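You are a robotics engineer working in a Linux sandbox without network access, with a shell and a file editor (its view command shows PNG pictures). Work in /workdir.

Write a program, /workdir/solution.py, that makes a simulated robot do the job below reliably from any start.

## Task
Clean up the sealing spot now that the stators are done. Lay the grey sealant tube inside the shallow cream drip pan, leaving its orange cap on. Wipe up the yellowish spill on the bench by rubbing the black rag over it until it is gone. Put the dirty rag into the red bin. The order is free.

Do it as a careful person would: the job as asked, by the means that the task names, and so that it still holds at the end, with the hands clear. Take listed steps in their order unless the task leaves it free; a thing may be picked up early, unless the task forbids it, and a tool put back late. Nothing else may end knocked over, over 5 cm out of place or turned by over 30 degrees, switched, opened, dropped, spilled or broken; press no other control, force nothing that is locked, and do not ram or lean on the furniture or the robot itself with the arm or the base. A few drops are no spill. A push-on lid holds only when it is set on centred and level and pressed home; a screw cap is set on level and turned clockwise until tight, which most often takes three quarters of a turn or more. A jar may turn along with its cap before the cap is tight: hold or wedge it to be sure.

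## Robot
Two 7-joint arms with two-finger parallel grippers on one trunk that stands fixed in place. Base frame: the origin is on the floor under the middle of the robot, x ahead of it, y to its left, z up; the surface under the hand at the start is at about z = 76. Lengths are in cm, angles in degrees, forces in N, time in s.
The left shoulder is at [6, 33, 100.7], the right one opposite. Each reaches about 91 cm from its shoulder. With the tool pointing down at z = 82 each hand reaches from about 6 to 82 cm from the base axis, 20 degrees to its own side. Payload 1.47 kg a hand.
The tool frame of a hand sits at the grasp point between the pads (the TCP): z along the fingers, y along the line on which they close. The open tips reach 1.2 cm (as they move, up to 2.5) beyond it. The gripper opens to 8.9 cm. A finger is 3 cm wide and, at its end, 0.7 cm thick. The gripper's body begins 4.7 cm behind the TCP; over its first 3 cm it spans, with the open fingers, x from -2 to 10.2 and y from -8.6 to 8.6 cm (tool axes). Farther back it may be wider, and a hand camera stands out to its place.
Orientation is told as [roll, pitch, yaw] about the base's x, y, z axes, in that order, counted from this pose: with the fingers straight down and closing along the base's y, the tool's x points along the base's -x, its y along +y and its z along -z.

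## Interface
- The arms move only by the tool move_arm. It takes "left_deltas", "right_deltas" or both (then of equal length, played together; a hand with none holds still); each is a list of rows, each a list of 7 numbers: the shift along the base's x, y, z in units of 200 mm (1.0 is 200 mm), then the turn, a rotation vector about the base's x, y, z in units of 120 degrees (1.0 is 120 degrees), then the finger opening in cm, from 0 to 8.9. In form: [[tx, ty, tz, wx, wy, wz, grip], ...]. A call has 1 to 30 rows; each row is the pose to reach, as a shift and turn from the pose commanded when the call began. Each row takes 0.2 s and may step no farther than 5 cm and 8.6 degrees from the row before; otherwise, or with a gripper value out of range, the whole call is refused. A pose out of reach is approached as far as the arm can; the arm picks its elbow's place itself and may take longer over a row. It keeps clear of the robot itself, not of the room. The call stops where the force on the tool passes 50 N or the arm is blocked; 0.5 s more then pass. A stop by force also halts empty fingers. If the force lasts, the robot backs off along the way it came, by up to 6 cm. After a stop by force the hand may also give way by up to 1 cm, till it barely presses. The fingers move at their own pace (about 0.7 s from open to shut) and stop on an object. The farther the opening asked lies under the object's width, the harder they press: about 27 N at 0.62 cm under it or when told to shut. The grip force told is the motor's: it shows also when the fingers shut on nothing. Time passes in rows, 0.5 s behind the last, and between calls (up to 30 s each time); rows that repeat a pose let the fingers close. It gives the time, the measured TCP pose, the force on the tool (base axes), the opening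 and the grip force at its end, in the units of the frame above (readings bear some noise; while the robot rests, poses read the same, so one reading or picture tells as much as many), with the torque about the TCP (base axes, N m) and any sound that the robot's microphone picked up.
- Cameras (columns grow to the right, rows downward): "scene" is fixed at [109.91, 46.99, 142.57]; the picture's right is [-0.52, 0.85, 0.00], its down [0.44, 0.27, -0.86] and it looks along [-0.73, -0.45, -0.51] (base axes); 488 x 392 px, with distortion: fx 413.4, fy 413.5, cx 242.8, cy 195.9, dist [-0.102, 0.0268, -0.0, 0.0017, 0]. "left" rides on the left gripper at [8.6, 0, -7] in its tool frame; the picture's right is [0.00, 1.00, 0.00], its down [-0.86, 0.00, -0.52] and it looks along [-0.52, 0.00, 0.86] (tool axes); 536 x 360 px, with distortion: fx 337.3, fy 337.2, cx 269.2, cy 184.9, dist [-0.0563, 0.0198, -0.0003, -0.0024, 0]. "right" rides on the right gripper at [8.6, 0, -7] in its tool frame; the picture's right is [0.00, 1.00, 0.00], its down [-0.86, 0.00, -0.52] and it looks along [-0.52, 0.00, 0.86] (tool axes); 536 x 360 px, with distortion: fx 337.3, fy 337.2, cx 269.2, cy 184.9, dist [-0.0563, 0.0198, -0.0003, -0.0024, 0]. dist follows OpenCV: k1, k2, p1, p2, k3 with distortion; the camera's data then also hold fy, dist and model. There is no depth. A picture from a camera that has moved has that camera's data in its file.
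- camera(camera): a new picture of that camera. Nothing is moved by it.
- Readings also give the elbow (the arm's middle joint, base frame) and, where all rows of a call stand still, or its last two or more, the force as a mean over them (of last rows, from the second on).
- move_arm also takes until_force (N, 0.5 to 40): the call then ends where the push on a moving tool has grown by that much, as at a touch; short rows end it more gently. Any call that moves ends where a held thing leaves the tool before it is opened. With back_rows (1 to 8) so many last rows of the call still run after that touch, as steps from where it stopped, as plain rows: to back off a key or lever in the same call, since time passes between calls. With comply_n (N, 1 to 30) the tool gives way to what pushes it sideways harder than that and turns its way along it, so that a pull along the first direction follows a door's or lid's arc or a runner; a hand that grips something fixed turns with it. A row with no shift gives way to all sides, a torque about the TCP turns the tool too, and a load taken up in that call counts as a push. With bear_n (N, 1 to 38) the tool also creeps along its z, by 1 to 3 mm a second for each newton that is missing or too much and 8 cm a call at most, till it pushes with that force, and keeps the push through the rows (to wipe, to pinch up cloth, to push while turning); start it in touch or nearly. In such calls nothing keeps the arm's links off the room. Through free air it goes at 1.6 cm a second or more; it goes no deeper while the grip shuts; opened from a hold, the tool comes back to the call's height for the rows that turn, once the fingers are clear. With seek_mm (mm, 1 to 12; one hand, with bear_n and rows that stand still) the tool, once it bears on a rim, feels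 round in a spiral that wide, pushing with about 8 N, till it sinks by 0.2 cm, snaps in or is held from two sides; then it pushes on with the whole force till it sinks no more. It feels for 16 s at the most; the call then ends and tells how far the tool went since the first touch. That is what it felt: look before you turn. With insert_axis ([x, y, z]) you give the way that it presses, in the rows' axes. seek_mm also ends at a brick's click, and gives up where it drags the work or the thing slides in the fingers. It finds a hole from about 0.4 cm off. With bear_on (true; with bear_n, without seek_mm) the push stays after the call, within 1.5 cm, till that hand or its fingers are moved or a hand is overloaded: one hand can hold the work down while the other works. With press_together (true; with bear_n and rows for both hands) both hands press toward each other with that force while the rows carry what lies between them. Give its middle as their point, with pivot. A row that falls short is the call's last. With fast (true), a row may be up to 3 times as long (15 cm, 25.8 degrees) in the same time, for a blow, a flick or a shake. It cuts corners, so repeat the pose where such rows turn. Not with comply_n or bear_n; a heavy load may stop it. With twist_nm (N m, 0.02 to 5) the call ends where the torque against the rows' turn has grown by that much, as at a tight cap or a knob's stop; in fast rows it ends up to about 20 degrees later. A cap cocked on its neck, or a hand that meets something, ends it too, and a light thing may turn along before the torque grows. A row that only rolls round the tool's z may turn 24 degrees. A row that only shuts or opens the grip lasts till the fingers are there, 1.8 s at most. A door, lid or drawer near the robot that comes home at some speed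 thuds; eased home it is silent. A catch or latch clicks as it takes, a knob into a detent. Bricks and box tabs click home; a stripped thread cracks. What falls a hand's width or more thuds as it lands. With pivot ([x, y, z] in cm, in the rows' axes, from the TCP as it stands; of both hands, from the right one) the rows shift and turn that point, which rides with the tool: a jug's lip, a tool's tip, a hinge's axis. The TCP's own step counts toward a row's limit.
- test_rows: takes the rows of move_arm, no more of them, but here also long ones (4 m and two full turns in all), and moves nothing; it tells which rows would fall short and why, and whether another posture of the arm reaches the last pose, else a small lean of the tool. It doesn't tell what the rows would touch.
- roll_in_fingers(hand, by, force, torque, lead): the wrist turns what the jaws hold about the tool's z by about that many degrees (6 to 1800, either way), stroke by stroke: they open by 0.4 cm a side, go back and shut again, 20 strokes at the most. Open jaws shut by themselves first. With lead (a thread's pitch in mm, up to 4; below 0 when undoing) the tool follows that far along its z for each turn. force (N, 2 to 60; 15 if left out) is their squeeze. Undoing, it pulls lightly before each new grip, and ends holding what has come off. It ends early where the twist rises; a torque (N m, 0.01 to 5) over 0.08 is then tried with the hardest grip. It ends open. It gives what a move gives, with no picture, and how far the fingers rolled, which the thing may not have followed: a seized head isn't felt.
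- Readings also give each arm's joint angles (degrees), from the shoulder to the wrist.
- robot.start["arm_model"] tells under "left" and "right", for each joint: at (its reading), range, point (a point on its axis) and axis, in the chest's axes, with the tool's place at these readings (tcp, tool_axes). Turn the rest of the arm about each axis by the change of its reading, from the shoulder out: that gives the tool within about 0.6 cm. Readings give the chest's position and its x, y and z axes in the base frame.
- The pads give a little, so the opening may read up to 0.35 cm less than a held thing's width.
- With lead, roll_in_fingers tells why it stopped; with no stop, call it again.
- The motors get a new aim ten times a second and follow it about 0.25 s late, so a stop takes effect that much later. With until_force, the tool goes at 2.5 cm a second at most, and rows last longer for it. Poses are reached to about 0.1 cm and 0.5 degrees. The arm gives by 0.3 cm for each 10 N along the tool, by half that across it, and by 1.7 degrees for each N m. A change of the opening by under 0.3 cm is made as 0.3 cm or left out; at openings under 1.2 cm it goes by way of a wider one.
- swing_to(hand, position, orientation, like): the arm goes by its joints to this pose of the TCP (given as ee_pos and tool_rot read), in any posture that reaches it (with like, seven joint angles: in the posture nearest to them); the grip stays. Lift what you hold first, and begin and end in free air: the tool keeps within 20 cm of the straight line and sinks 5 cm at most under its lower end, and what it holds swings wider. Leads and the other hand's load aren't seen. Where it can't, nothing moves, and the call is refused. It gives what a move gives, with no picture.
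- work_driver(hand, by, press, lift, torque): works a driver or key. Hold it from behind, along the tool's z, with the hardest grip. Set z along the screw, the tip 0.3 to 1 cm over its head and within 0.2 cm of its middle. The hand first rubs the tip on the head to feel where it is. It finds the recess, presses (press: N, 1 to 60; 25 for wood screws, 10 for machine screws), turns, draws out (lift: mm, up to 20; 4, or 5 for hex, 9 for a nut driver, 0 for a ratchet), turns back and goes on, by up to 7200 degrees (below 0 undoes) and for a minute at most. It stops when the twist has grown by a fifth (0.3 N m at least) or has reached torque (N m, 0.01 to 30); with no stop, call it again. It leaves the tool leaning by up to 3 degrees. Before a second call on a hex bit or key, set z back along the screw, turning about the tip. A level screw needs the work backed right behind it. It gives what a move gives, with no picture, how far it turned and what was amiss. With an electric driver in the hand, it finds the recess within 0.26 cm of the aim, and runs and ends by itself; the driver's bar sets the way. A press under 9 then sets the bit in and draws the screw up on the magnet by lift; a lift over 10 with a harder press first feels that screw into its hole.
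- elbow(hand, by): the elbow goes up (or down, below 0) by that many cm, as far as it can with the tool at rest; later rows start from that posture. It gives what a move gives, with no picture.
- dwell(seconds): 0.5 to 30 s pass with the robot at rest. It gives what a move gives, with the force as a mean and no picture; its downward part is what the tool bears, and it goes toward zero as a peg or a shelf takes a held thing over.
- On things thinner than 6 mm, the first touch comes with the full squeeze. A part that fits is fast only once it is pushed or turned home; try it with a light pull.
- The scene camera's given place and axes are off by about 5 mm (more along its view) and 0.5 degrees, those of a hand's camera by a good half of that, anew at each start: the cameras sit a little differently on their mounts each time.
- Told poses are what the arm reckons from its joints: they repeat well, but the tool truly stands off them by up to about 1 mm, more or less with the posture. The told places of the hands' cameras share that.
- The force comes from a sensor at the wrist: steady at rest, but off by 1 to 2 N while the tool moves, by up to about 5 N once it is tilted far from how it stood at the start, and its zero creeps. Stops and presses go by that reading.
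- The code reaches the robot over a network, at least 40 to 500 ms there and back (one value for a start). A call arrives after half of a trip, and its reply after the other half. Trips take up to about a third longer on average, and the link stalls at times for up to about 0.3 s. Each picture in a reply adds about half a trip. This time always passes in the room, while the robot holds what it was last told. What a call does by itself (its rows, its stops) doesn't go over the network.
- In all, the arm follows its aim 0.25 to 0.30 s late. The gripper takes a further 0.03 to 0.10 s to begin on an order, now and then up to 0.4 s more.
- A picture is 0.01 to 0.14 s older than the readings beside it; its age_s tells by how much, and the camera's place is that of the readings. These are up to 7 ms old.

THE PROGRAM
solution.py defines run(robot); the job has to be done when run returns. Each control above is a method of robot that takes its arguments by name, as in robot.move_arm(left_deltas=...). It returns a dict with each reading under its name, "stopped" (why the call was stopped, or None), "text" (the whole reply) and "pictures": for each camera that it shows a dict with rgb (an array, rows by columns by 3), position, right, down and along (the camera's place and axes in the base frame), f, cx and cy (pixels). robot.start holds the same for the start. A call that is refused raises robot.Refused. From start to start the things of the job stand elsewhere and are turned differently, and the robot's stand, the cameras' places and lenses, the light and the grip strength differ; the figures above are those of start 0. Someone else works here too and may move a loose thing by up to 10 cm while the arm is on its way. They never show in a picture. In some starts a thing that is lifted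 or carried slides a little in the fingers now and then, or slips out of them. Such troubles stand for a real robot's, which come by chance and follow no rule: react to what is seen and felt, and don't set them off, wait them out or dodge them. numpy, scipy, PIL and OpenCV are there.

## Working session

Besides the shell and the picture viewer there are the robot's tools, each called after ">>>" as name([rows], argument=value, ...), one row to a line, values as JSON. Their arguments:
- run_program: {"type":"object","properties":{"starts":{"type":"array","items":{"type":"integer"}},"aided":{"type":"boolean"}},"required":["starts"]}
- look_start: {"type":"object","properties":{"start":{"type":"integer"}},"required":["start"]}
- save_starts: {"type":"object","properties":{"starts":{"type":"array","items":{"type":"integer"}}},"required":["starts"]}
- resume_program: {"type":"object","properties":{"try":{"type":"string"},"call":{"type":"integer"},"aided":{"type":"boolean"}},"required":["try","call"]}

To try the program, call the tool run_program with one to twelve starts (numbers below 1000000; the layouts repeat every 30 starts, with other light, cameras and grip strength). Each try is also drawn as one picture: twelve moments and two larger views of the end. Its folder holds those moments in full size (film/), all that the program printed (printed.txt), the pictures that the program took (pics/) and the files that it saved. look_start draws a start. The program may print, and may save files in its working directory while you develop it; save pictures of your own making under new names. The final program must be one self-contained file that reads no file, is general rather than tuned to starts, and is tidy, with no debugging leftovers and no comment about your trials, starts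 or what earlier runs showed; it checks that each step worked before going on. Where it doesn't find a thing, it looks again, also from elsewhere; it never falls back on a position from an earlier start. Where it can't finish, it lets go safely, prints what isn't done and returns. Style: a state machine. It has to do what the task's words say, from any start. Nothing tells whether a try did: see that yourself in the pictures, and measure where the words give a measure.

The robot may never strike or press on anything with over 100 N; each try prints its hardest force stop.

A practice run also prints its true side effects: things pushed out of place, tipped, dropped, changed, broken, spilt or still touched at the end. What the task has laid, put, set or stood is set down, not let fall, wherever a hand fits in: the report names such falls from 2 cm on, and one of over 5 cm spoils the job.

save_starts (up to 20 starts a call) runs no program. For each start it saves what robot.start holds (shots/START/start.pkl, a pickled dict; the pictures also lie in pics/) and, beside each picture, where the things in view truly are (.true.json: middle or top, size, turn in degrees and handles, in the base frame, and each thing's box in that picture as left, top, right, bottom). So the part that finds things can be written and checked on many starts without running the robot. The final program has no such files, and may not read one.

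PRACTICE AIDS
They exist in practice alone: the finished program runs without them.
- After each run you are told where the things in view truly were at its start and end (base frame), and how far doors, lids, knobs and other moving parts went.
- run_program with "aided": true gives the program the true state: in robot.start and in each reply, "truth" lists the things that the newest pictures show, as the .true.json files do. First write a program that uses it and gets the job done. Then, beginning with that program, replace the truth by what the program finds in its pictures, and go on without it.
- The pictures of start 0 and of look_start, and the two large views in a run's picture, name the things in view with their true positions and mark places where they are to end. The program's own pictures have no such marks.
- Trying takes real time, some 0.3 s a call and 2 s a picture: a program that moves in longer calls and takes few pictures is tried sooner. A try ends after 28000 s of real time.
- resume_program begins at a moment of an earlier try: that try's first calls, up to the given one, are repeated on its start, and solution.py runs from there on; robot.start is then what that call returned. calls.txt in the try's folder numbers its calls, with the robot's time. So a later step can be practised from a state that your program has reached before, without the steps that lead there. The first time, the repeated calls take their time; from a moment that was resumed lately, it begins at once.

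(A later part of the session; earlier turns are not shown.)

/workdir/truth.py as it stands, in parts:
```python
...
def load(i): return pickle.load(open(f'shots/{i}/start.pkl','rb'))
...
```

View /workdir/view/s.png

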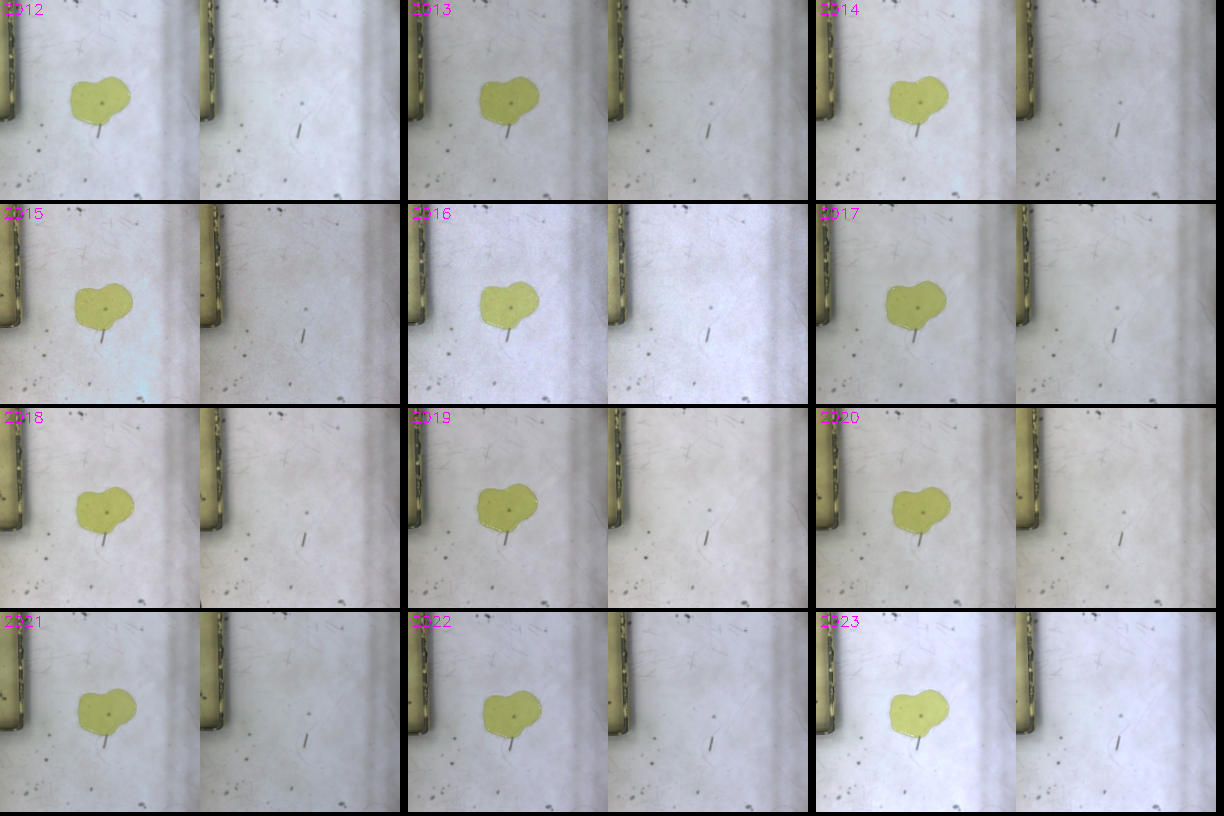

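View /workdir/runs/024_start2019/film.png

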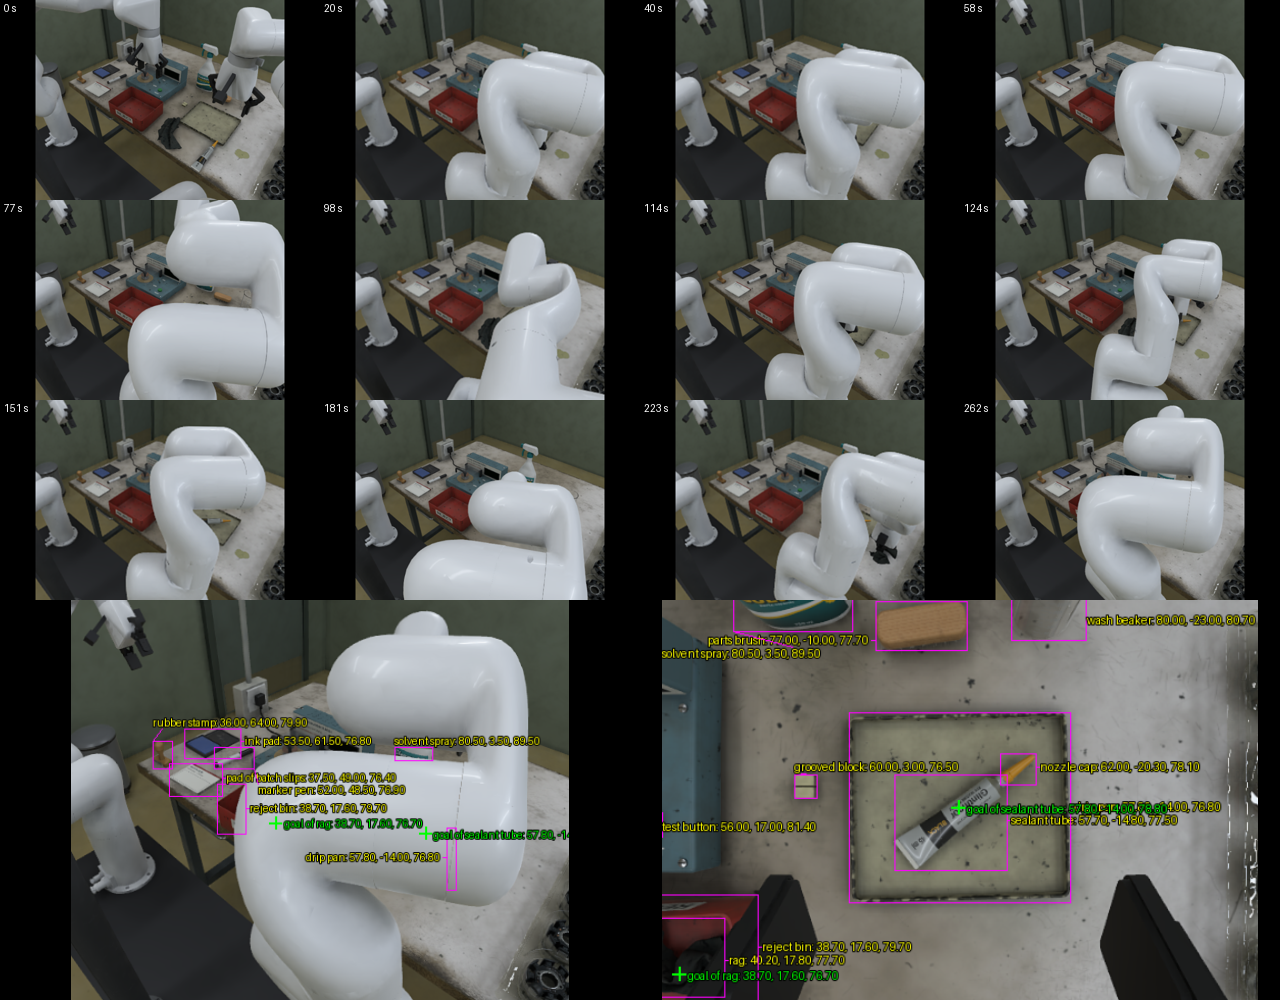

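```bash
cd /workdir && cat src/d_job.py | sed -n 1,330p; ls runs/024_start2019/pics | head -150 | tr '\n' ' '
```

```text
# ---------------------------------------------------------------------------------------------- planning

def tube_lies_in(tube, pan):
    outline = tube.point(np.array([-0.5, -0.5, 0.5]) * TUBE_LENGTH, np.array([-0.5, 0.5, 0.0]) * TUBE_TAIL_WIDTH)
    return pan.outside(outline, PAN_SIZE).max() < -0.7


def rim_of(pan):
    along, across = np.meshgrid(*np.linspace(-PAN_SIZE / 2, PAN_SIZE / 2, 61).T)
    points = pan.point(along.ravel(), across.ravel())
    return points[pan.outside(points, PAN_SIZE) > -0.5]


def in_fingers_way(tube, points):
    """How far to the tube's left those of the points lie that the fingers would meet as they take it."""
    jaws = Place(tube.point(TUBE_GRIP_AT), tube.yaw)
    return jaws.local(points[jaws.outside(points, TUBE_ROOM) < 0])[:, 1]


def pinch_place(rag, facing, bin_place, pan, tube):
    """Where to pinch the rag: near its middle, facing about as wished, and clear of the bin, pan and tube."""
    half = RAG_OPENING / 2 + 4.2
    body = np.array([-2.0, -2.0, 2.0, 2.0, 10.5, 10.5]), np.array([-half, half, -half, half, -2.5, 2.5])
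    tips = np.tile([-1.5, 1.5], 3), np.repeat([-0.5, 0.0, 0.5], 2) * RAG_OPENING

    def room(place, size, points):
        edge = place.outside(points, size) if place else np.array([np.inf])
        return max(edge.min(), -edge.max() - 0.5)

    def cost(place):
        off_cloth = np.linalg.norm(place.point(*tips)[:, None] - rag.points[::3], axis=-1).min(axis=1).mean()
        cramped = (max(0.0, 1.2 - room(bin_place, BIN_SIZE, place.point(*body)))
                   + max(0.0, 1.5 - room(pan, PAN_SIZE, place.point(*tips)))
                   + max(0.0, 1.0 - room(tube, (TUBE_LENGTH, TUBE_TAIL_WIDTH), place.point(*tips))))
        return distance(place.xy, rag.xy) + abs(fold(place.yaw - facing)) / 30 + 2 * off_cloth + 5 * cramped

    inner = rag.points[rag.depths > min(1.5, 0.7 * rag.depths.max())]
    return min((Place(xy, fold(facing + turn)) for xy in inner[::max(1, len(inner) // 120)]
                for turn in (0, 20, -20, 45, -45, 90)), key=cost)


def rim_pinch_place(rag, bin_place):
    """Where to pinch a rag that hangs over the bin's rim: on the rim, closing along it."""
    edge = np.abs(bin_place.outside(rag.points, BIN_SIZE) + 0.3)
    on_rim = rag.points[edge < edge.min() + 0.4]
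    xy = on_rim[np.linalg.norm(on_rim - on_rim.mean(axis=0), axis=1).argmin()]
    along, across = np.abs(bin_place.local(xy)) - BIN_SIZE / 2
    return Place(xy, fold(bin_place.yaw + (0.0 if along > across else 90.0)))


def lanes(points, stroke, margin, pan):
    """Strokes to and fro over the points, lane by lane across them and back, kept off the pan."""
    frame = Place(points.mean(axis=0), stroke)
    low, high = frame.local(points).min(axis=0) - margin, frame.local(points).max(axis=0) + margin
    across = np.linspace(low[1], high[1], int(np.ceil((high[1] - low[1]) / LANE)) + 1)
    ends = np.array([low[0] - OVERRUN, high[0] + OVERRUN])
    way = [frame.point(along, offset) for k, offset in enumerate([*across, *across[::-1]])
           for along in (ends if k % 2 == 0 else ends[::-1])]
    return [keep_off(xy, pan, PAN_SIZE, 2.0) for xy in way]


def keep_off(xy, place, size, gap):
    """The nearest point that lies at least `gap` outside the rectangle, if that has been seen."""
    if place is None:
        return xy
    local = place.local(xy)
    side = int(np.argmax(np.abs(local) - size / 2))
    local[side] = np.copysign(max(abs(local[side]), size[side] / 2 + gap), local[side])
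    return place.point(*local)


# ---------------------------------------------------------------------------------------------- the job

class Part(Enum):
    TUBE = "laying the tube in the drip pan"
    SPILL = "wiping up the spill"
    RAG = "putting the rag into the red bin"


class Lying(Enum):
    IN_BIN = auto()
    ON_RIM = auto()
    ELSEWHERE = auto()


class State(Enum):
    PREPARE = auto()
    CHOOSE = auto()
    SEEK_TUBE = auto()
    APPROACH_TUBE = auto()
    FREE_TUBE = auto()
    TAKE_TUBE = auto()
    LAY_TUBE = auto()
    SEEK_SPILL = auto()
    SEEK_RAG = auto()
    TAKE_RAG = auto()
    WIPE = auto()
    CHECK_SPILL = auto()
    BIN_RAG = auto()
    SET_DOWN = auto()
    REVIEW = auto()
    RECOVER = auto()
    FINISH = auto()
    END = auto()


class Job:
    """The state machine. Each state is the method of the same name, which returns the next state."""

    def __init__(self, robot):
        self.rig = Rig(robot)
        self.hand = None            # the working hand; the other one is parked
        self.load = None            # what it holds: Part.TUBE, Part.RAG or None
        self.taken_from = None      # the pose in which the load was picked up
        self.part = Part.TUBE
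        self.done, self.reviewed = set(), False
        self.setbacks, self.visits = Counter(), Counter()
        self.tube = self.pan = self.rag = self.bin = self.spill = self.watch = None
        self.pinch = self.residue = self.rag_home = None
        self.hand_over = self.on_rim = False
        self.tare = self.sidestep = 0.0
        self.pinch_z = BENCH_Z
        self.clean_checks = 0
        self.last_view = None

    def run(self):
        state = State.PREPARE
        while state is not State.END:
            self.visits[state] += 1
            try:
                if self.visits[state] > MAX_VISITS and state not in (State.CHOOSE, State.RECOVER):
                    raise Trouble("tried too often")
                state = getattr(self, state.name.lower())()
            except (Trouble, self.rig.robot.Refused) as trouble:
                print(f"{state.name}: {trouble}")
                self.setbacks[self.part] += 1
                hopeless = sum(self.setbacks.values()) > (len(Part) + 1) * MAX_SETBACKS
                state = State.END if state is State.FINISH else State.FINISH if hopeless else State.RECOVER
        for part in Part:
            print(f"{'Done' if part in self.done else 'NOT done'}: {part.value}")

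    # ------------------------------------------------------------------ overall states

    def prepare(self):
        """Parks one hand and takes a first look over the bench with the other."""
        self.rig.move("left", parking("left"))
        self.employ("right")
        view = self.rig.look("right")
        self.tube, self.pan, self.rag = find_tube(view), find_pan(view), find_rag(view)
        self.spill = find_spill(view, self.pan)
        return State.CHOOSE

    def choose(self):
        pending = [part for part in Part if part not in self.done and self.setbacks[part] < MAX_SETBACKS]
        self.part = pending[0] if pending else None
        if self.load is not None:
            if self.part is None or (self.part is Part.TUBE) != (self.load is Part.TUBE):
                return State.SET_DOWN
            return {Part.TUBE: State.LAY_TUBE, Part.SPILL: State.WIPE, Part.RAG: State.BIN_RAG}[self.part]
        if self.part is None:
            return State.FINISH if self.reviewed or self.setbacks[None] > 1 else State.REVIEW
        if self.part is Part.TUBE:
            return State.SEEK_TUBE
        return State.SEEK_SPILL if self.part is Part.SPILL and self.watch is None else State.SEEK_RAG

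    def review(self):
        """Looks at the earlier results once more, with the hand empty, and reopens any part that doesn't hold."""
        results = {}
        if Part.SPILL in self.done:
            self.employ(self.nearer_hand(self.spill.xy))
            self.rig.travel(self.hand, overlook(self.spill.xy, 30.0), OPEN)
            _, self.residue = self.watch.inspect([self.rig.look(self.hand)])
            results[Part.SPILL] = len(self.residue) == 0
        if Part.TUBE in self.done:
            self.locate_tube_and_pan()
            results[Part.TUBE] = tube_lies_in(self.tube, self.pan)
        failed = {part for part, good in results.items() if not good}
        self.done -= failed
        self.setbacks.update(failed)
        self.reviewed = not failed
        return State.CHOOSE

    def recover(self):
        """Finds out whether the hand still holds its load; if not, it opens and goes back up."""
        if self.hand is None:
            return State.PREPARE
        self.rig.reading = self.rig.robot.dwell(seconds=0.5)
        if self.load is not None and not self.holds_load():
            self.load = None
        if self.load is None:
            self.release()
            self.rig.swing(self.hand, self.lookouts(self.hand)[0], WORK_POSTURE)
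        return State.CHOOSE

    def set_down(self):
        """Lays the load back on the bench, for the other hand or because its part is given up."""
        spot, level = self.taken_from, self.taken_from.position[2] + TUBE_LIFT
        if self.load is Part.RAG:
            xy = keep_off(keep_off(self.rag_home, self.pan, PAN_SIZE, 6.0), self.bin, BIN_SIZE, 10.0)
            spot, level = Pose(at(xy, BENCH_Z + TIP + 1.0), attitude(0.0)), RIM_CARRY_Z
            self.rag = Place(xy, 0.0)
        self.rig.rise(self.hand, level)
        self.rig.move(self.hand, spot.lifted(level), spot.lifted(spot.position[2] + TUBE_LIFT), step=3.0)
        self.rig.touch(self.hand, spot.position[2], 6.0)
        self.release()
        return State.CHOOSE

    def finish(self):
        """Leaves the hand empty and well above the bench."""
        if self.load is not None:
            self.rig.touch(self.hand, BENCH_Z + TIP, 3.0)
            self.release()
        if self.hand is not None:
            self.rig.rise(self.hand, SWING_Z)
        return State.END

    # ------------------------------------------------------------------ the tube

    def seek_tube(self):
        self.locate_tube_and_pan()
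        if tube_lies_in(self.tube, self.pan):
            self.done.add(Part.TUBE)
            return State.CHOOSE
        return State.APPROACH_TUBE

    def approach_tube(self):
        """Comes down over the tube in stages, looking at it at each, and checks that the fingers have room."""
        self.rig.travel(self.hand, self.over_tube(BENCH_Z + 12.0), TUBE_OPENINGS[0])
        self.follow_tube()
        self.rig.move(self.hand, self.over_tube(BENCH_Z + 6.5))
        self.follow_pan()
        self.tare = self.rig.weigh(self.hand)
        self.follow_tube()
        rag = find_rag(self.last_view)
        beside = in_fingers_way(self.tube, rim_of(self.pan))
        self.on_rim = bool(np.any(np.abs(beside) < 1.0))
        if rag and not len(beside):
            beside = in_fingers_way(self.tube, rag.points)
        if len(beside) and not self.on_rim and beside.min() * beside.max() > 0:
            self.sidestep = -np.sign(beside[0]) * (TUBE_ROOM[1] / 2 + 1.2 - np.abs(beside).min())
            return State.FREE_TUBE
        return State.TAKE_TUBE

    def free_tube(self):
        """Slides the tube, loosely between the fingertips, away from the rim or the rag that lies against it."""
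        self.straddle_tube(TUBE_HIGH_GRIP_Z)
        self.rig.set_grip(self.hand, TUBE_WIDTHS[1])
        self.tube = Place(self.tube.point(0.0, self.sidestep), self.tube.yaw)
        self.rig.move(self.hand, self.over_tube(self.rig.height(self.hand)), step=0.7)
        self.release()
        return State.SEEK_TUBE

    def take_tube(self):
        """Grips the barrel and lifts it, then checks that it came up alone and has not slid in the fingers."""
        hand = self.hand
        self.straddle_tube(TUBE_HIGH_GRIP_Z if self.on_rim else TUBE_GRIP_Z)
        self.rig.set_grip(hand, TUBE_SQUEEZE)
        self.load, self.taken_from = Part.TUBE, self.rig.pose(hand)
        self.check_held()
        as_gripped = cap_frame(self.rig.look(hand))
        self.rig.rise(hand, self.rig.height(hand) + TUBE_LIFT, step=1.5)
        snagged = self.rig.weigh(hand) - self.tare > TUBE_WEIGHT_LIMIT
        self.check_held()
        slid = np.abs(cap_frame(self.rig.look(hand)) - as_gripped).max() > TUBE_SLIDE_LIMIT
        if snagged or (slid and self.setbacks[Part.TUBE] < MAX_SETBACKS / 2):
            self.set_down()
            raise Trouble("something else came up with the tube" if snagged else "the tube slid in the fingers")
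        return State.LAY_TUBE

    def lay_tube(self):
        """Carries the tube low over the bench and lays it slantwise in the middle of the pan."""
        hand = self.hand
        level, floor_z = self.taken_from.position[2] + TUBE_LIFT, TUBE_GRIP_Z + PAN_FLOOR
        self.rig.rise(hand, level, step=1.5)
        self.follow_pan()
        self.rig.move(hand, self.pose_over_pan(level), step=2.5)
        if self.follow_pan():
            return State.LAY_TUBE
        self.rig.touch(hand, floor_z - 1.0, 3.0)
        if self.follow_pan():
            return State.LAY_TUBE
        if self.rig.height(hand) > floor_z + 0.6:
            self.rig.touch(hand, floor_z, 8.0)
        self.check_held()
        self.release()
        self.tube = self.pan        # where to look for it now
        return State.SEEK_TUBE

    def over_tube(self, z):
        return Pose(at(self.tube.point(TUBE_GRIP_AT), z), attitude(fold(self.tube.yaw)))

    def straddle_tube(self, z):
        """Lowers the fingers on either side of the barrel, to z or to just above what they meet."""
        for opening in TUBE_OPENINGS:
            self.rig.move(self.hand, self.over_tube(BENCH_Z + 6.0), grip=opening)
            if not self.rig.touch(self.hand, z, 4.0):
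                return
        if self.rig.height(self.hand) > z + 1.6:
            raise Trouble("the fingers met something above the tube")
        self.rig.withdraw(self.hand, 0.25)

    def pose_over_pan(self, z):
        """The tube lies across the arm's direction, so that the hand can lean about it to reach a far pan."""
        outward = bearing(self.pan.xy - SHOULDER[self.hand])
        facing = max((fold(self.pan.yaw + slant) for slant in (-TUBE_SLANT, TUBE_SLANT)),
                     key=lambda yaw: abs(fold(yaw - outward)))
        ahead = TUBE_GRIP_AT if abs(self.tube.yaw - fold(self.tube.yaw)) < 90 else -TUBE_GRIP_AT
        for lean, short in ((0.0, 0.0), (0.0, 1.5), (12.0, 1.5), (22.0, 1.5), (30.0, 2.0)):
            roll = Rotation.from_rotvec(at(unit(fold(facing, outward - 90.0)), 0.0) * lean, degrees=True)
            xy = self.pan.xy + ahead * unit(facing) - short * unit(outward)
            if self.rig.reaches(self.hand, Pose(at(xy + unit(outward), z), roll * attitude(facing))):
                return Pose(at(xy, z), roll * attitude(facing))
        raise Trouble("the pan is out of reach")

    # ------------------------------------------------------------------ the spill

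    def seek_spill(self):
        """Looks at the spill from close by and remembers the bench round it."""
        self.spill = self.look_closely("the spill", lambda view: find_spill(view, self.pan), self.spill, 30.0)
        self.watch = SpillWatch(self.last_view, self.spill, self.pan)
        self.residue = self.spill.points
        return State.CHOOSE

    def wipe(self):
        """Rubs the rag over the whole of the spill's place and over any smears beside it."""
        hand = self.hand
        if distance(self.spill.xy, SHOULDER[hand]) > UPRIGHT_REACH:
            return State.SET_DOWN
        self.follow_pan()
        way = lanes(np.concatenate([self.spill.points, self.residue]), self.watch.stroke,
000_left.json 000_left.png 000_right.json 000_right.png 000_scene.json 000_scene.png 004_right.json 004_right.png 007_right.json 007_right.png 008_scene.json 008_scene.png 010_right.json 010_right.png 012_scene.json 012_scene.png 013_right.json 013_right.png 015_right.json 015_right.png 027_right.json 027_right.png 030_right.json 030_right.png 031_scene.json 031_scene.png 033_right.json 033_right.png 035_scene.json 035_scene.png 036_right.json 036_right.png 038_right.json 038_right.png 052_right.json 052_right.png 056_right.json 056_right.png 057_scene.json 057_scene.png 059_right.json 059_right.png 061_scene.json 061_scene.png 062_right.json 062_right.png 064_right.json 064_right.png 069_right.json 069_right.png 081_right.json 081_right.png 084_right.json 084_right.png 085_scene.json 085_scene.png 087_right.json 087_right.png 089_scene.json 089_scene.png 090_right.json 090_right.png 092_right.json 092_right.png 097_right.json 097_right.png 109_right.json 109_right.png 112_right.json 112_right.png 113_scene.json 113_scene.png 115_right.json 115_right.png 117_scene.json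 117_scene.png 118_right.json 118_right.png 120_right.json 120_right.png 125_right.json 125_right.png 128_right.json 128_right.png 129_scene.json 129_scene.png 130_right.json 130_right.png 133_scene.json 133_scene.png 134_right.json 134_right.png 135_scene.json 135_scene.png 136_right.json 136_right.png 139_scene.json 139_scene.png 140_right.json 140_right.png 142_scene.json 142_scene.png 143_right.json 143_right.png 151_right.json 151_right.png 152_scene.json 152_scene.png 155_right.json 155_right.png 156_left.json 156_left.png 157_right.json 157_right.png 160_right.json 160_right.png 163_right.json 163_right.png 165_right.json 165_right.png 169_scene.json 169_scene.png 170_right.json 170_right.png 181_right.json 181_right.png 182_scene.json 182_scene.png 183_right.json 183_right.png 194_right.json 194_right.png 195_scene.json 195_scene.png 196_right.json 196_right.png 207_right.json 207_right.png 208_left.json 208_left.png 209_right.json 209_right.png 213_left.json 213_left.png 214_right.json 214_right.png 216_left.json 216_left.png 217_right.json 217_right.png 
```

```bash
cd /workdir && cat src/c_robot.py; cat src/a_head.py
```

```text
# ---------------------------------------------------------------------------------------------- the robot

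def overlook(xy, height):
    """The pose in which a hand's camera looks straight down on xy from this height above the bench."""
    turn = attitude(0.0, CAMERA_LEAN)
    return Pose(at(xy, BENCH_Z + height) - (turn * FINGERS_DOWN).apply(CAMERA_IN_TOOL), turn)


def parking(hand):
    """The pose in which an idle hand waits at its own side and looks across the bench."""
    roll = Rotation.from_euler("x", -35.0 * SIDE[hand], degrees=True)
    return Pose(np.array([36.0, 62.0 * SIDE[hand], 110.0]), roll)


def above(hand, pose, z):
    """The pose raised to z or kept higher. Far out it is drawn in too, since the arm reaches less far up there."""
    climb, outward = max(0.0, z - pose.position[2]), pose.position[:2] - SHOULDER[hand]
    inward = np.clip(np.linalg.norm(outward) - EASY_REACH, 0.0, 0.45 * climb)
    return Pose(pose.position + at(-inward * unit(bearing(outward)), climb), pose.turn)


class Rig:
    """The robot's moves and cameras, with its latest readings."""

    def __init__(self, robot):
        self.robot = robot
        self.reading = robot.start
        self.grip = {hand: OPEN for hand in SIDE}
        self.white = {name: bench_white(picture["rgb"]) for name, picture in robot.start["pictures"].items()}
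        self.scene_error = np.zeros(2)

    def pose(self, hand):
        return Pose(np.array(self.reading[f"{hand}_ee_pos"], float),
                    Rotation.from_euler("xyz", self.reading[f"{hand}_tool_rot"], degrees=True))

    def height(self, hand):
        return self.pose(hand).position[2]

    def opening(self, hand):
        return self.reading[f"{hand}_opening"]

    def weigh(self, hand):
        """The downward pull on the resting hand, from the sensor's own zero."""
        self.reading = self.robot.dwell(seconds=0.5)
        return -self.reading[f"{hand}_contact_force"][2]

    def row(self, hand, pose, grip=None):
        here = self.pose(hand)
        shift = (pose.position - here.position) / 20.0
        turn = (pose.turn * here.turn.inv()).as_rotvec(degrees=True) / 120.0
        return [float(value) for value in (*shift, *turn, self.grip[hand] if grip is None else grip)]

    def steps(self, hand, poses, step):
        """The way through the poses, in steps that are short enough for rows."""
        last, way = self.pose(hand), []
        for pose in poses:
            shift, turn = pose.position - last.position, (pose.turn * last.turn.inv()).as_rotvec()
            count = int(np.ceil(max(np.linalg.norm(shift) / step, np.degrees(np.linalg.norm(turn)) / 7.5, 1)))
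            way += [Pose(last.position + shift * part, Rotation.from_rotvec(turn * part) * last.turn)
                    for part in np.arange(1, count + 1) / count]
            last = pose
        return way

    def play(self, hand, rows, **options):
        """One call of move_arm. Tells whether it ended at a touch; any other stop is trouble."""
        self.reading = self.robot.move_arm(**{f"{hand}_deltas": rows}, **options)
        self.grip[hand] = rows[-1][6]
        stopped = self.reading["stopped"]
        if stopped and not ("until_force" in options and "as much as was asked" in stopped):
            raise Trouble(stopped)
        return bool(stopped)

    def reaches(self, hand, *poses):
        reply = self.robot.test_rows(**{f"{hand}_deltas": [self.row(hand, pose) for pose in poses]})
        return "every row is in reach" in reply["text"]

    def confirm(self, hand, pose):
        here = self.pose(hand)
        if distance(here.position, pose.position) > 1.0 or (here.turn * pose.turn.inv()).magnitude() > 0.08:
            raise Trouble(f"the {hand} hand did not get to {np.round(pose.position)}")

    def move(self, hand, *poses, step=4.0, grip=None):
        way = self.steps(hand, poses, step)
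        for first in range(0, len(way), ROWS_PER_CALL):
            self.play(hand, [self.row(hand, pose, grip) for pose in way[first:first + ROWS_PER_CALL]])
        self.confirm(hand, poses[-1])

    def rise(self, hand, z, step=4.0):
        if self.height(hand) < z - 0.5:
            self.move(hand, above(hand, self.pose(hand), z), step=step)

    def route(self, hand, pose):
        """The poses that lead up, across and down to this one."""
        return [above(hand, self.pose(hand), TRAVEL_Z), above(hand, pose, TRAVEL_Z), pose]

    def travel(self, hand, pose, grip):
        """Takes an empty hand to the pose. The fingers change their opening only once they are clear."""
        self.rise(hand, TRAVEL_Z)
        self.move(hand, *self.route(hand, pose)[1:], grip=grip)

    def swing(self, hand, pose, posture):
        """Goes to the pose by the joints, to take up a known posture."""
        self.rise(hand, SWING_Z)
        self.reading = self.robot.swing_to(hand=hand, position=pose.position.tolist(), like=posture,
                                           orientation=pose.turn.as_euler("xyz", degrees=True).tolist())
        self.confirm(hand, pose)

    def touch(self, hand, z, force):
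        """Lowers the hand slowly until it feels the force or gets to z. Tells whether it felt it."""
        way = self.steps(hand, [self.pose(hand).lifted(z)], 0.5)
        for first in range(0, len(way), ROWS_PER_CALL):
            rows = [self.row(hand, pose) for pose in way[first:first + ROWS_PER_CALL]]
            if self.play(hand, rows, until_force=force):
                return True
        return False

    def withdraw(self, hand, length):
        here = self.pose(hand)
        self.move(hand, Pose(here.points([0.0, 0.0, -length]), here.turn), step=2.0)

    def set_grip(self, hand, opening, rows=1, **options):
        openings = np.linspace(self.grip[hand], opening, rows + 1)[1:]
        self.play(hand, [[0.0] * 6 + [float(value)] for value in openings], **options)

    def rub(self, hand, points, force):
        """Draws the pinched rag through the points while it bears on the bench."""
        here = self.pose(hand)
        way = self.steps(hand, [Pose(at(xy, here.position[2]), here.turn) for xy in points], 2.5)
        for first in range(0, len(way), ROWS_PER_CALL):
            level = self.height(hand)
            rows = [self.row(hand, pose.lifted(level)) for pose in way[first:first + ROWS_PER_CALL]]
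            self.play(hand, rows, bear_n=force)
            if self.opening(hand) < RAG_WIDTHS[0]:
                raise Trouble("the rag came out of the fingers")

    def look(self, camera):
        picture = self.robot.camera(camera=camera)["pictures"][camera]
        if camera == "scene":
            picture = {**picture, "position": np.array(picture["position"]) - at(self.scene_error, 0.0)}
        blockers = [part for hand in SIDE for part in self.outline(hand, whole=hand != camera)]
        return View(picture, self.white[camera], blockers)

    def outline(self, hand, whole):
        """Convex sets of points that enclose the fingers and, if `whole`, the gripper and the arm too."""
        pose, half = self.pose(hand), self.opening(hand) / 2
        tip = TIP + 0.2 - 1.3 * (2 * half / OPEN) ** 3
        section = ((-0.15, tip), (1.0, tip), (-0.15, -3.0), (3.2, -3.0))
        parts = [pose.points([[x, side * (half + y), z] for x in (-1.7, 1.7) for y, z in section]) for side in (1, -1)]
        if whole:
            elbow = np.array(self.reading[f"{hand}_elbow"]) + box(*[[-7.0, 7.0]] * 3)
            shoulder = at(SHOULDER[hand], SHOULDER_Z) + box(*[[-7.0, 7.0]] * 3)
            wrist = pose.points(box([-7.0, 7.0], [-7.0, 7.0], [-19.0, -32.0]))
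            parts += [pose.points(box([-2.5, 2.5], [-half - 4.5, half + 4.5], [-2.0, -10.0])),
                      pose.points(box([0.0, 11.5], [-3.0, 3.0], [-4.5, -12.0])),
                      pose.points(box([-4.5, 4.5], [-5.0, 5.0], [-6.0, -20.0])),
                      np.concatenate([wrist, elbow]), np.concatenate([elbow, shoulder])]
        return parts


"""Clean up the sealing spot.

The sealant tube is laid into the drip pan, the spill is rubbed away with the rag, and the rag is set down in
the red bin. Everything is found in the pictures, and each step is checked before the next one begins.

Lengths are in cm, angles in degrees and forces in N, all in the base frame.
"""
from collections import Counter
from dataclasses import dataclass
from enum import Enum, auto

import cv2
import numpy as np
from scipy.spatial.transform import Rotation

# ---------------------------------------------------------------------------------------------- the things

BENCH_Z = 76.0
PAN_SIZE = np.array([23.5, 20.0])
PAN_HEIGHT = 1.6
PAN_FLOOR = 0.45
BIN_SIZE = np.array([22.0, 17.0])
BIN_FOOT = np.array([21.0, 16.0])
BIN_HEIGHT = 7.5
TUBE_LENGTH = 17.2
TUBE_TAIL_WIDTH = 3.8
TUBE_CAP_AT = 6.6           # places along the tube, from its middle toward the cap
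TUBE_GRIP_AT = 1.5
TUBE_BAND_AT = -3.3
TUBE_WIDTHS = (2.1, 3.4)    # openings that the jaws may read while they hold it
TUBE_WEIGHT_LIMIT = 1.6     # any more, and something else hangs in the jaws too
RAG_WIDTHS = (0.1, 1.9)     # openings with a fold of the rag between the jaws

# ---------------------------------------------------------------------------------------------- the robot

SHOULDER = {"left": np.array([6.0, 33.0]), "right": np.array([6.0, -33.0])}
SHOULDER_Z = 100.7
FOOT_RADIUS = 27.0
SIDE = {"left": 1.0, "right": -1.0}
OTHER = {"left": "right", "right": "left"}
FINGERS_DOWN = Rotation.from_matrix(np.diag([-1.0, 1.0, -1.0]))
CAMERA_IN_TOOL = np.array([8.6, 0.0, -7.0])
CAMERA_LEAN = 31.0          # with this lean a hand's camera looks straight down
OPEN = 8.9
TIP = 2.5                   # how far the shut fingers reach beyond the TCP
ROWS_PER_CALL = 30
WORK_POSTURE = [25.0, -15.0, 0.0, 120.0, -20.0, 50.0, 35.0]      # elbow up, every joint far from its ends
PARK_POSTURE = [60.0, -55.0, -40.0, 95.0, -30.0, 110.0, -160.0]

# ---------------------------------------------------------------------------------------------- the method

UPRIGHT_REACH = 69.0        # from a shoulder, with the fingers straight down on the bench
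EASY_REACH = 60.0           # the same at any height in use
LOOKOUTS = [(52.0, 12.0, 48.0), (50.0, -8.0, 40.0), (50.0, 32.0, 44.0), (64.0, 10.0, 40.0), (42.0, 10.0, 36.0)]
SWING_Z = BENCH_Z + 28.0
TRAVEL_Z = BENCH_Z + 16.0
TUBE_OPENINGS = (5.2, 4.2)  # the second one is for tight places
TUBE_SQUEEZE = 1.8
TUBE_GRIP_Z = BENCH_Z + 2.85
TUBE_HIGH_GRIP_Z = BENCH_Z + PAN_HEIGHT + TIP + 0.1     # the tips pass over the pan's rim
TUBE_ROOM = np.array([4.4, 7.6])    # what the fingers need, along the tube and across it
TUBE_LIFT = 4.0
TUBE_SLIDE_LIMIT = 0.035    # of the cap in the hand's picture, in focal lengths
TUBE_SLANT = 35.0           # to the pan's long side, which leaves the most room all round
RAG_OPENING = 6.5
RAG_CARRY_Z = BENCH_Z + 13.0
RIM_CARRY_Z = BENCH_Z + 20.0
BIN_RELEASE_Z = BENCH_Z + 4.2
RELEASE_OPENING = 4.5
WIPE_FORCE = 10.0
LANE = 1.1
OVERRUN = 2.0               # how far the strokes go beyond the spill
MAX_SETBACKS = 8            # for each part of the job
MAX_VISITS = 20             # for each state


class Trouble(Exception):
    """A step did not work out."""


# ---------------------------------------------------------------------------------------------- geometry

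def unit(angle):
    return np.array([np.cos(np.radians(angle)), np.sin(np.radians(angle))])


def bearing(vector):
    return float(np.degrees(np.arctan2(vector[1], vector[0])))


def fold(angle, around=0.0):
    """The direction of the same undirected line that lies within 90 degrees of `around`."""
    return (angle - around + 90.0) % 180.0 - 90.0 + around


def distance(a, b):
    return float(np.linalg.norm(np.subtract(a, b)))


def at(xy, z):
    return np.array([xy[0], xy[1], z], float)


def box(*ranges):
    """All the points that have one coordinate from each of the three ranges."""
    return np.stack(np.meshgrid(*ranges), axis=-1).reshape(-1, 3)


def attitude(facing, lean=0.0):
    """Tool turn with the camera's side toward `facing` and the fingers leaning that way by `lean`."""
    return Rotation.from_euler("xyz", [0.0, lean, facing + 180.0], degrees=True)


@dataclass
class Pose:
    """A tool pose. The turn is counted from the fingers straight down."""
    position: np.ndarray
    turn: Rotation

    def lifted(self, z):
        return Pose(at(self.position, z), self.turn)

    def points(self, in_tool):
        return self.position + (self.turn * FINGERS_DOWN).apply(in_tool)


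@dataclass
class Place:
    """Where a thing lies: its middle and the direction of its long axis."""
    xy: np.ndarray
    yaw: float

    def point(self, along, across=0.0):
        return self.xy + np.multiply.outer(along, unit(self.yaw)) + np.multiply.outer(across, unit(self.yaw + 90))

    def local(self, points):
        return (np.asarray(points) - self.xy) @ np.array([unit(self.yaw), unit(self.yaw + 90)]).T

    def outside(self, points, size):
        """How far the points lie outside a rectangle of this size at this place (below 0: inside)."""
        return (np.abs(self.local(points)) - np.asarray(size) / 2).max(axis=-1)

    def agrees(self, other, shift, turn):
        return distance(self.xy, other.xy) < shift and abs(fold(self.yaw - other.yaw)) < turn


@dataclass
class Patch(Place):
    """A flat, shapeless thing: its place, the points that it covers and how deep inside it each one lies."""
    points: np.ndarray
    depths: np.ndarray
    area: float
```

```bash
cd /workdir && sed -n 330,560p src/d_job.py; cat runs/024_start2019/printed.txt; ls runs/024_start2019; python3 - <<'E'
from PIL import Image, ImageDraw
import json
names="013 015 027 030 036 038 052 062 064 069 081 092 097 109 118 120 125 128 134 136".split()
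W,H=402,270
im=Image.new('RGB',(W*4,H*5))
for i,n in enumerate(names):
    p=Image.open(f'runs/024_start2019/pics/{n}_right.png').convert('RGB').resize((W,H))
    ImageDraw.Draw(p).text((3,3),n,fill=(255,0,255))
    im.paste(p,(i%4*W,i//4*H))
im.save('view/a.png')
print(json.load(open('runs/024_start2019/pics/069_right.json')))
E
```

```text
        way = lanes(np.concatenate([self.spill.points, self.residue]), self.watch.stroke,
                    0.5 * self.clean_checks, self.pan)
        turn = attitude(self.watch.stroke)
        self.carry(Pose(at(self.spill.xy, RAG_CARRY_Z), turn))
        self.check_held()
        self.rig.move(hand, Pose(at(self.spill.xy, BENCH_Z + 5.5), turn), step=2.5)
        if not self.rig.touch(hand, BENCH_Z + 1.0, 5.0) or self.rig.height(hand) > BENCH_Z + TIP + 1.5:
            raise Trouble("the rag did not meet the bench where it should")
        self.rig.rub(hand, [*way, self.spill.xy], WIPE_FORCE)
        self.rig.rise(hand, RAG_CARRY_Z, step=2.5)
        self.check_held()
        return State.CHECK_SPILL

    def check_spill(self):
        """Looks past the rag at the wiped place. It counts as clean once two rounds in a row left nothing."""
        views, shown = [], 0.0
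        for offset, height in (((-5.0, 15.0), 28.0), ((-5.0, 21.0), 30.0), ((3.0, 15.0), 30.0)):
            self.rig.move(self.hand, overlook(self.spill.xy + np.multiply(offset, (1, -SIDE[self.hand])), height))
            views.append(self.rig.look(self.hand))
            shown, self.residue = self.watch.inspect(views)
            if shown > 0.9 or len(self.residue):
                break
        else:
            shown, self.residue = self.watch.inspect([*views, self.rig.look("scene")])
        self.clean_checks = 0 if len(self.residue) else self.clean_checks + 1
        if self.clean_checks >= (2 if shown > 0.9 else 4):
            self.done.add(Part.SPILL)
        return State.CHOOSE

    # ------------------------------------------------------------------ the rag

    def seek_rag(self):
        """Finds the rag, at the bin or on the bench, and plans where to pinch it."""
        where = self.rag_at_bin()
        if where is Lying.ELSEWHERE or (where is Lying.IN_BIN and self.part is Part.SPILL):
            self.locate_rag(self.bin if where is Lying.IN_BIN else self.rag)
            if self.bin.outside(self.rag.points, BIN_SIZE).min() < 0.0:
                where = self.rag_at_bin()
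        if where is Lying.IN_BIN and self.part is Part.RAG:
            self.done.add(Part.RAG)
            return State.CHOOSE
        self.done.discard(Part.RAG)
        if where is Lying.ON_RIM:
            self.pinch, self.pinch_z = rim_pinch_place(self.rag, self.bin), BENCH_Z + BIN_HEIGHT
        else:
            facing = self.rag.yaw + 90.0 * (self.visits[State.TAKE_RAG] % 3 == 2)
            self.pinch, self.pinch_z = pinch_place(self.rag, facing, self.bin, self.pan, self.tube), BENCH_Z
        if self.rag_home is None:
            self.rag_home = self.rag.xy
        self.employ(self.hand_for_rag())
        return State.TAKE_RAG

    def take_rag(self):
        """Sets the open fingers on the rag and draws them shut over the surface, which gathers a fold."""
        hand = self.hand
        self.rig.travel(hand, Pose(at(self.pinch.xy, self.pinch_z + 7.5), attitude(self.pinch.yaw)), RAG_OPENING)
        self.follow_rag()
        if not self.rig.touch(hand, self.pinch_z + 0.5, 4.0) or self.rig.height(hand) > self.pinch_z + 4.0:
            raise Trouble("the fingers did not meet the rag where they should")
        self.follow_rag()
        self.rig.set_grip(hand, 0.0, rows=7, bear_n=4.0)
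        self.load, self.taken_from = Part.RAG, self.rig.pose(hand)
        self.check_held()
        self.rig.rise(hand, self.pinch_z + RAG_CARRY_Z - BENCH_Z, step=2.0)
        self.check_held()
        return State.CHOOSE

    def bin_rag(self):
        """Lowers the rag into the middle of the bin, looking at the bin on the way, and lets go on its floor."""
        hand = self.hand
        self.follow_bin()
        turn = self.turn_for_bin()
        if turn is None:
            if hand == self.nearer_hand(self.bin.xy):
                raise Trouble("the bin is out of reach")
            self.hand_over = True
            return State.SET_DOWN
        over_bin = Pose(at(self.bin.xy, RIM_CARRY_Z), turn)
        self.rig.rise(hand, RIM_CARRY_Z)
        self.carry(over_bin)
        self.check_held()
        for z in (BENCH_Z + 16.0, BENCH_Z + 11.0):
            if self.follow_bin():
                return State.BIN_RAG
            self.rig.move(hand, over_bin.lifted(z), step=2.0)
        if self.follow_bin():
            return State.BIN_RAG
        self.rig.touch(hand, BIN_RELEASE_Z, 4.0)
        if self.follow_bin():
            return State.BIN_RAG
        if self.rig.height(hand) > BIN_RELEASE_Z + 2.0:
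            raise Trouble("the hand met something above the bin's floor")
        self.release()
        self.rag = self.bin         # where to look for it now
        return State.SEEK_RAG

    # ------------------------------------------------------------------ hands

    @staticmethod
    def nearer_hand(xy):
        return min(SIDE, key=lambda hand: distance(xy, SHOULDER[hand]))

    def hand_for_rag(self):
        """The hand that should take the rag: the one that can use it, if it gets at it."""
        if self.part is Part.SPILL:
            wanted = self.nearer_hand(self.spill.xy)
        else:
            wanted = self.nearer_hand(self.bin.xy) if self.hand_over else self.hand
        return wanted if distance(self.pinch.xy, SHOULDER[wanted]) < UPRIGHT_REACH else OTHER[wanted]

    def employ(self, hand):
        """Makes this the working hand, high over its side of the bench, and parks the other."""
        if hand != self.hand:
            if self.hand is not None:
                self.rig.swing(self.hand, parking(self.hand), PARK_POSTURE)
            self.rig.swing(hand, self.lookouts(hand)[0], WORK_POSTURE)
            self.hand = hand

    def holds_load(self):
        least, most = TUBE_WIDTHS if self.load is Part.TUBE else RAG_WIDTHS
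        return least < self.rig.opening(self.hand) < most

    def check_held(self):
        if not self.holds_load():
            raise Trouble(f"the {self.load.name.lower()} is not in the hand")

    def release(self):
        """Opens the fingers a little and draws them out of whatever they held."""
        self.rig.set_grip(self.hand, max(self.rig.grip[self.hand], RELEASE_OPENING), rows=3)
        self.load = None
        self.rig.withdraw(self.hand, 3.5)
        self.rig.rise(self.hand, RIM_CARRY_Z, step=2.5)

    def carry(self, goal):
        """Takes the hanging rag to the goal, passing in front of the pan and not over it."""
        here = self.rig.pose(self.hand).position
        way = [goal]
        if self.pan and self.pan.outside(np.linspace(here[:2], goal.position[:2], 12), PAN_SIZE).min() < 3.0:
            front = max(self.pan.xy[0] - PAN_SIZE.max() / 2 - 5.0, self.rag_home[0])
            way = [Pose(np.array([min(front, x), y, goal.position[2]]), goal.turn) for x, y, _ in (here, goal.position)]
            way.append(goal)
        self.rig.move(self.hand, *way, step=3.0)

    def turn_for_bin(self):
        """The most upright tool turn, lengthwise in the bin, with which the hand gets there; None if none does."""
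        outward = bearing(self.bin.xy - SHOULDER[self.hand])
        lengthwise = fold(self.bin.yaw, outward)
        beyond = self.bin.xy + 1.5 * unit(outward)
        for lean in (0.0, 12.0, 24.0, 32.0, 40.0):
            for twist in (10.0, 25.0):
                turn = attitude(lengthwise + np.clip(outward - lengthwise, -twist, twist), lean)
                if self.rig.reaches(self.hand, *(Pose(at(beyond, z), turn) for z in (RIM_CARRY_Z, BIN_RELEASE_Z))):
                    return turn
        return None

    # ------------------------------------------------------------------ looking

    @staticmethod
    def lookouts(hand):
        return [overlook((x, y * SIDE[hand]), height) for x, y, height in LOOKOUTS]

    def search(self, name, finder, near, height):
        """Looks for a thing from above where it was last seen, then from the lookouts."""
        poses = [overlook(near.xy, height)] if near else []
        for pose in poses + self.lookouts(self.hand):
            if self.rig.reaches(self.hand, *self.rig.route(self.hand, pose)):
                self.rig.travel(self.hand, pose, OPEN)
                self.last_view = self.rig.look(self.hand)
                found = finder(self.last_view)
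                if found:
                    return found
        raise Trouble(f"can't find {name}")

    def look_closely(self, name, finder, near, height):
        """Searches for a thing and, if it was seen from aside, looks again from right above it."""
        found = self.search(name, finder, near, height)
        if distance(self.last_view.middle(), found.xy) > 6.0:
            found = self.search(name, finder, found, height)
        return found

    def locate_tube_and_pan(self):
        """Finds both afresh, and learns from the pan by how much the scene camera is off."""
        def both(view):
            seen["the tube"] = find_tube(view) or seen["the tube"]
            seen["the pan"] = find_pan(view) or seen["the pan"]
            return all(seen.values())

        seen = {"the tube": None, "the pan": None}
        known = [place.xy for place in (self.tube, self.pan) if place]
        middle = Place(np.mean(known, axis=0), 0.0) if known else None
        if middle:
            self.employ(self.nearer_hand(middle.xy))
        self.search("the tube and the pan", both, middle, 42.0)
        self.tube, self.pan = seen.values()
        from_scene = find_pan(self.rig.look("scene"), self.pan)
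        if from_scene and from_scene.agrees(self.pan, 4.0, 6.0):
            self.rig.scene_error += from_scene.xy - self.pan.xy

    def locate_rag(self, last):
        """Finds the rag from above and, if the robot's foot shows right behind it, again from nearer the robot."""
        def finder(view):
            return find_rag(view, last and last.xy)

        self.rag = self.look_closely("the rag", finder, last, 36.0)
        if share_on_foot(self.last_view, self.rag.points) > 0.5:
            self.rag = self.search("the rag", finder, Place(self.rag.xy - [8.0, 0.0], 0.0), 36.0)

    def follow_tube(self):
        view = self.rig.look(self.hand)
        seen = find_tube(view, self.tube)
        if seen and seen.agrees(self.tube, 2.0, 12.0):
            self.tube = seen
        elif seen or not shows_band(view, self.tube):
            self.tube = seen or self.tube
            raise Trouble("the tube is no longer where it was")

    def follow_rag(self):
        """Checks that the cloth round the pinch is still there. On the rim, much of it hangs out of sight."""
        radius, z, least = (9.0, BENCH_Z + 1.2, 0.7) if self.pinch_z == BENCH_Z else (2.0, self.pinch_z, 0.2)
        near_pinch = self.rag.points[np.linalg.norm(self.rag.points - self.pinch.xy, axis=1) < radius]
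        if dark_share(self.rig.look(self.hand), near_pinch, z) < least:
            raise Trouble("the rag is no longer where it was")

    def follow_pan(self):
        """Looks at the pan again. Tells whether it has been moved."""
        if self.pan is None:
            return False
        scene = self.rig.look("scene")
        seen = find_pan(scene, self.pan) or find_pan(self.rig.look(self.hand), self.pan) or find_pan(scene)
        moved = seen is not None and not seen.agrees(self.pan, 2.2, 12.0)
        if moved:
TAKE_TUBE: the tube is not in the hand
TAKE_TUBE: stopped in row 3 (right hand): the held thing left the tool; the commanded pose is now the measured one
TAKE_TUBE: stopped in row 3 (right hand): the held thing left the tool; the commanded pose is now the measured one
Done: laying the tube in the drip pan
Done: wiping up the spill
Done: putting the rag into the red bin
calls.txt
film
film.png
pics
printed.txt
solution.py
{'position': [48.47, -15.66, 87.19], 'right': [0.3296, -0.9442, 0.0013], 'down': [-0.8064, -0.2807, 0.5204], 'along': [-0.4909, -0.1726, -0.8539], 'f': 337.3, 'cx': 269.2, 'cy': 184.9, 'fy': 337.2, 'dist': [-0.0563, 0.0198, -0.0003, -0.0024, 0], 'model': 'radial', 'age_s': 0.024}
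```

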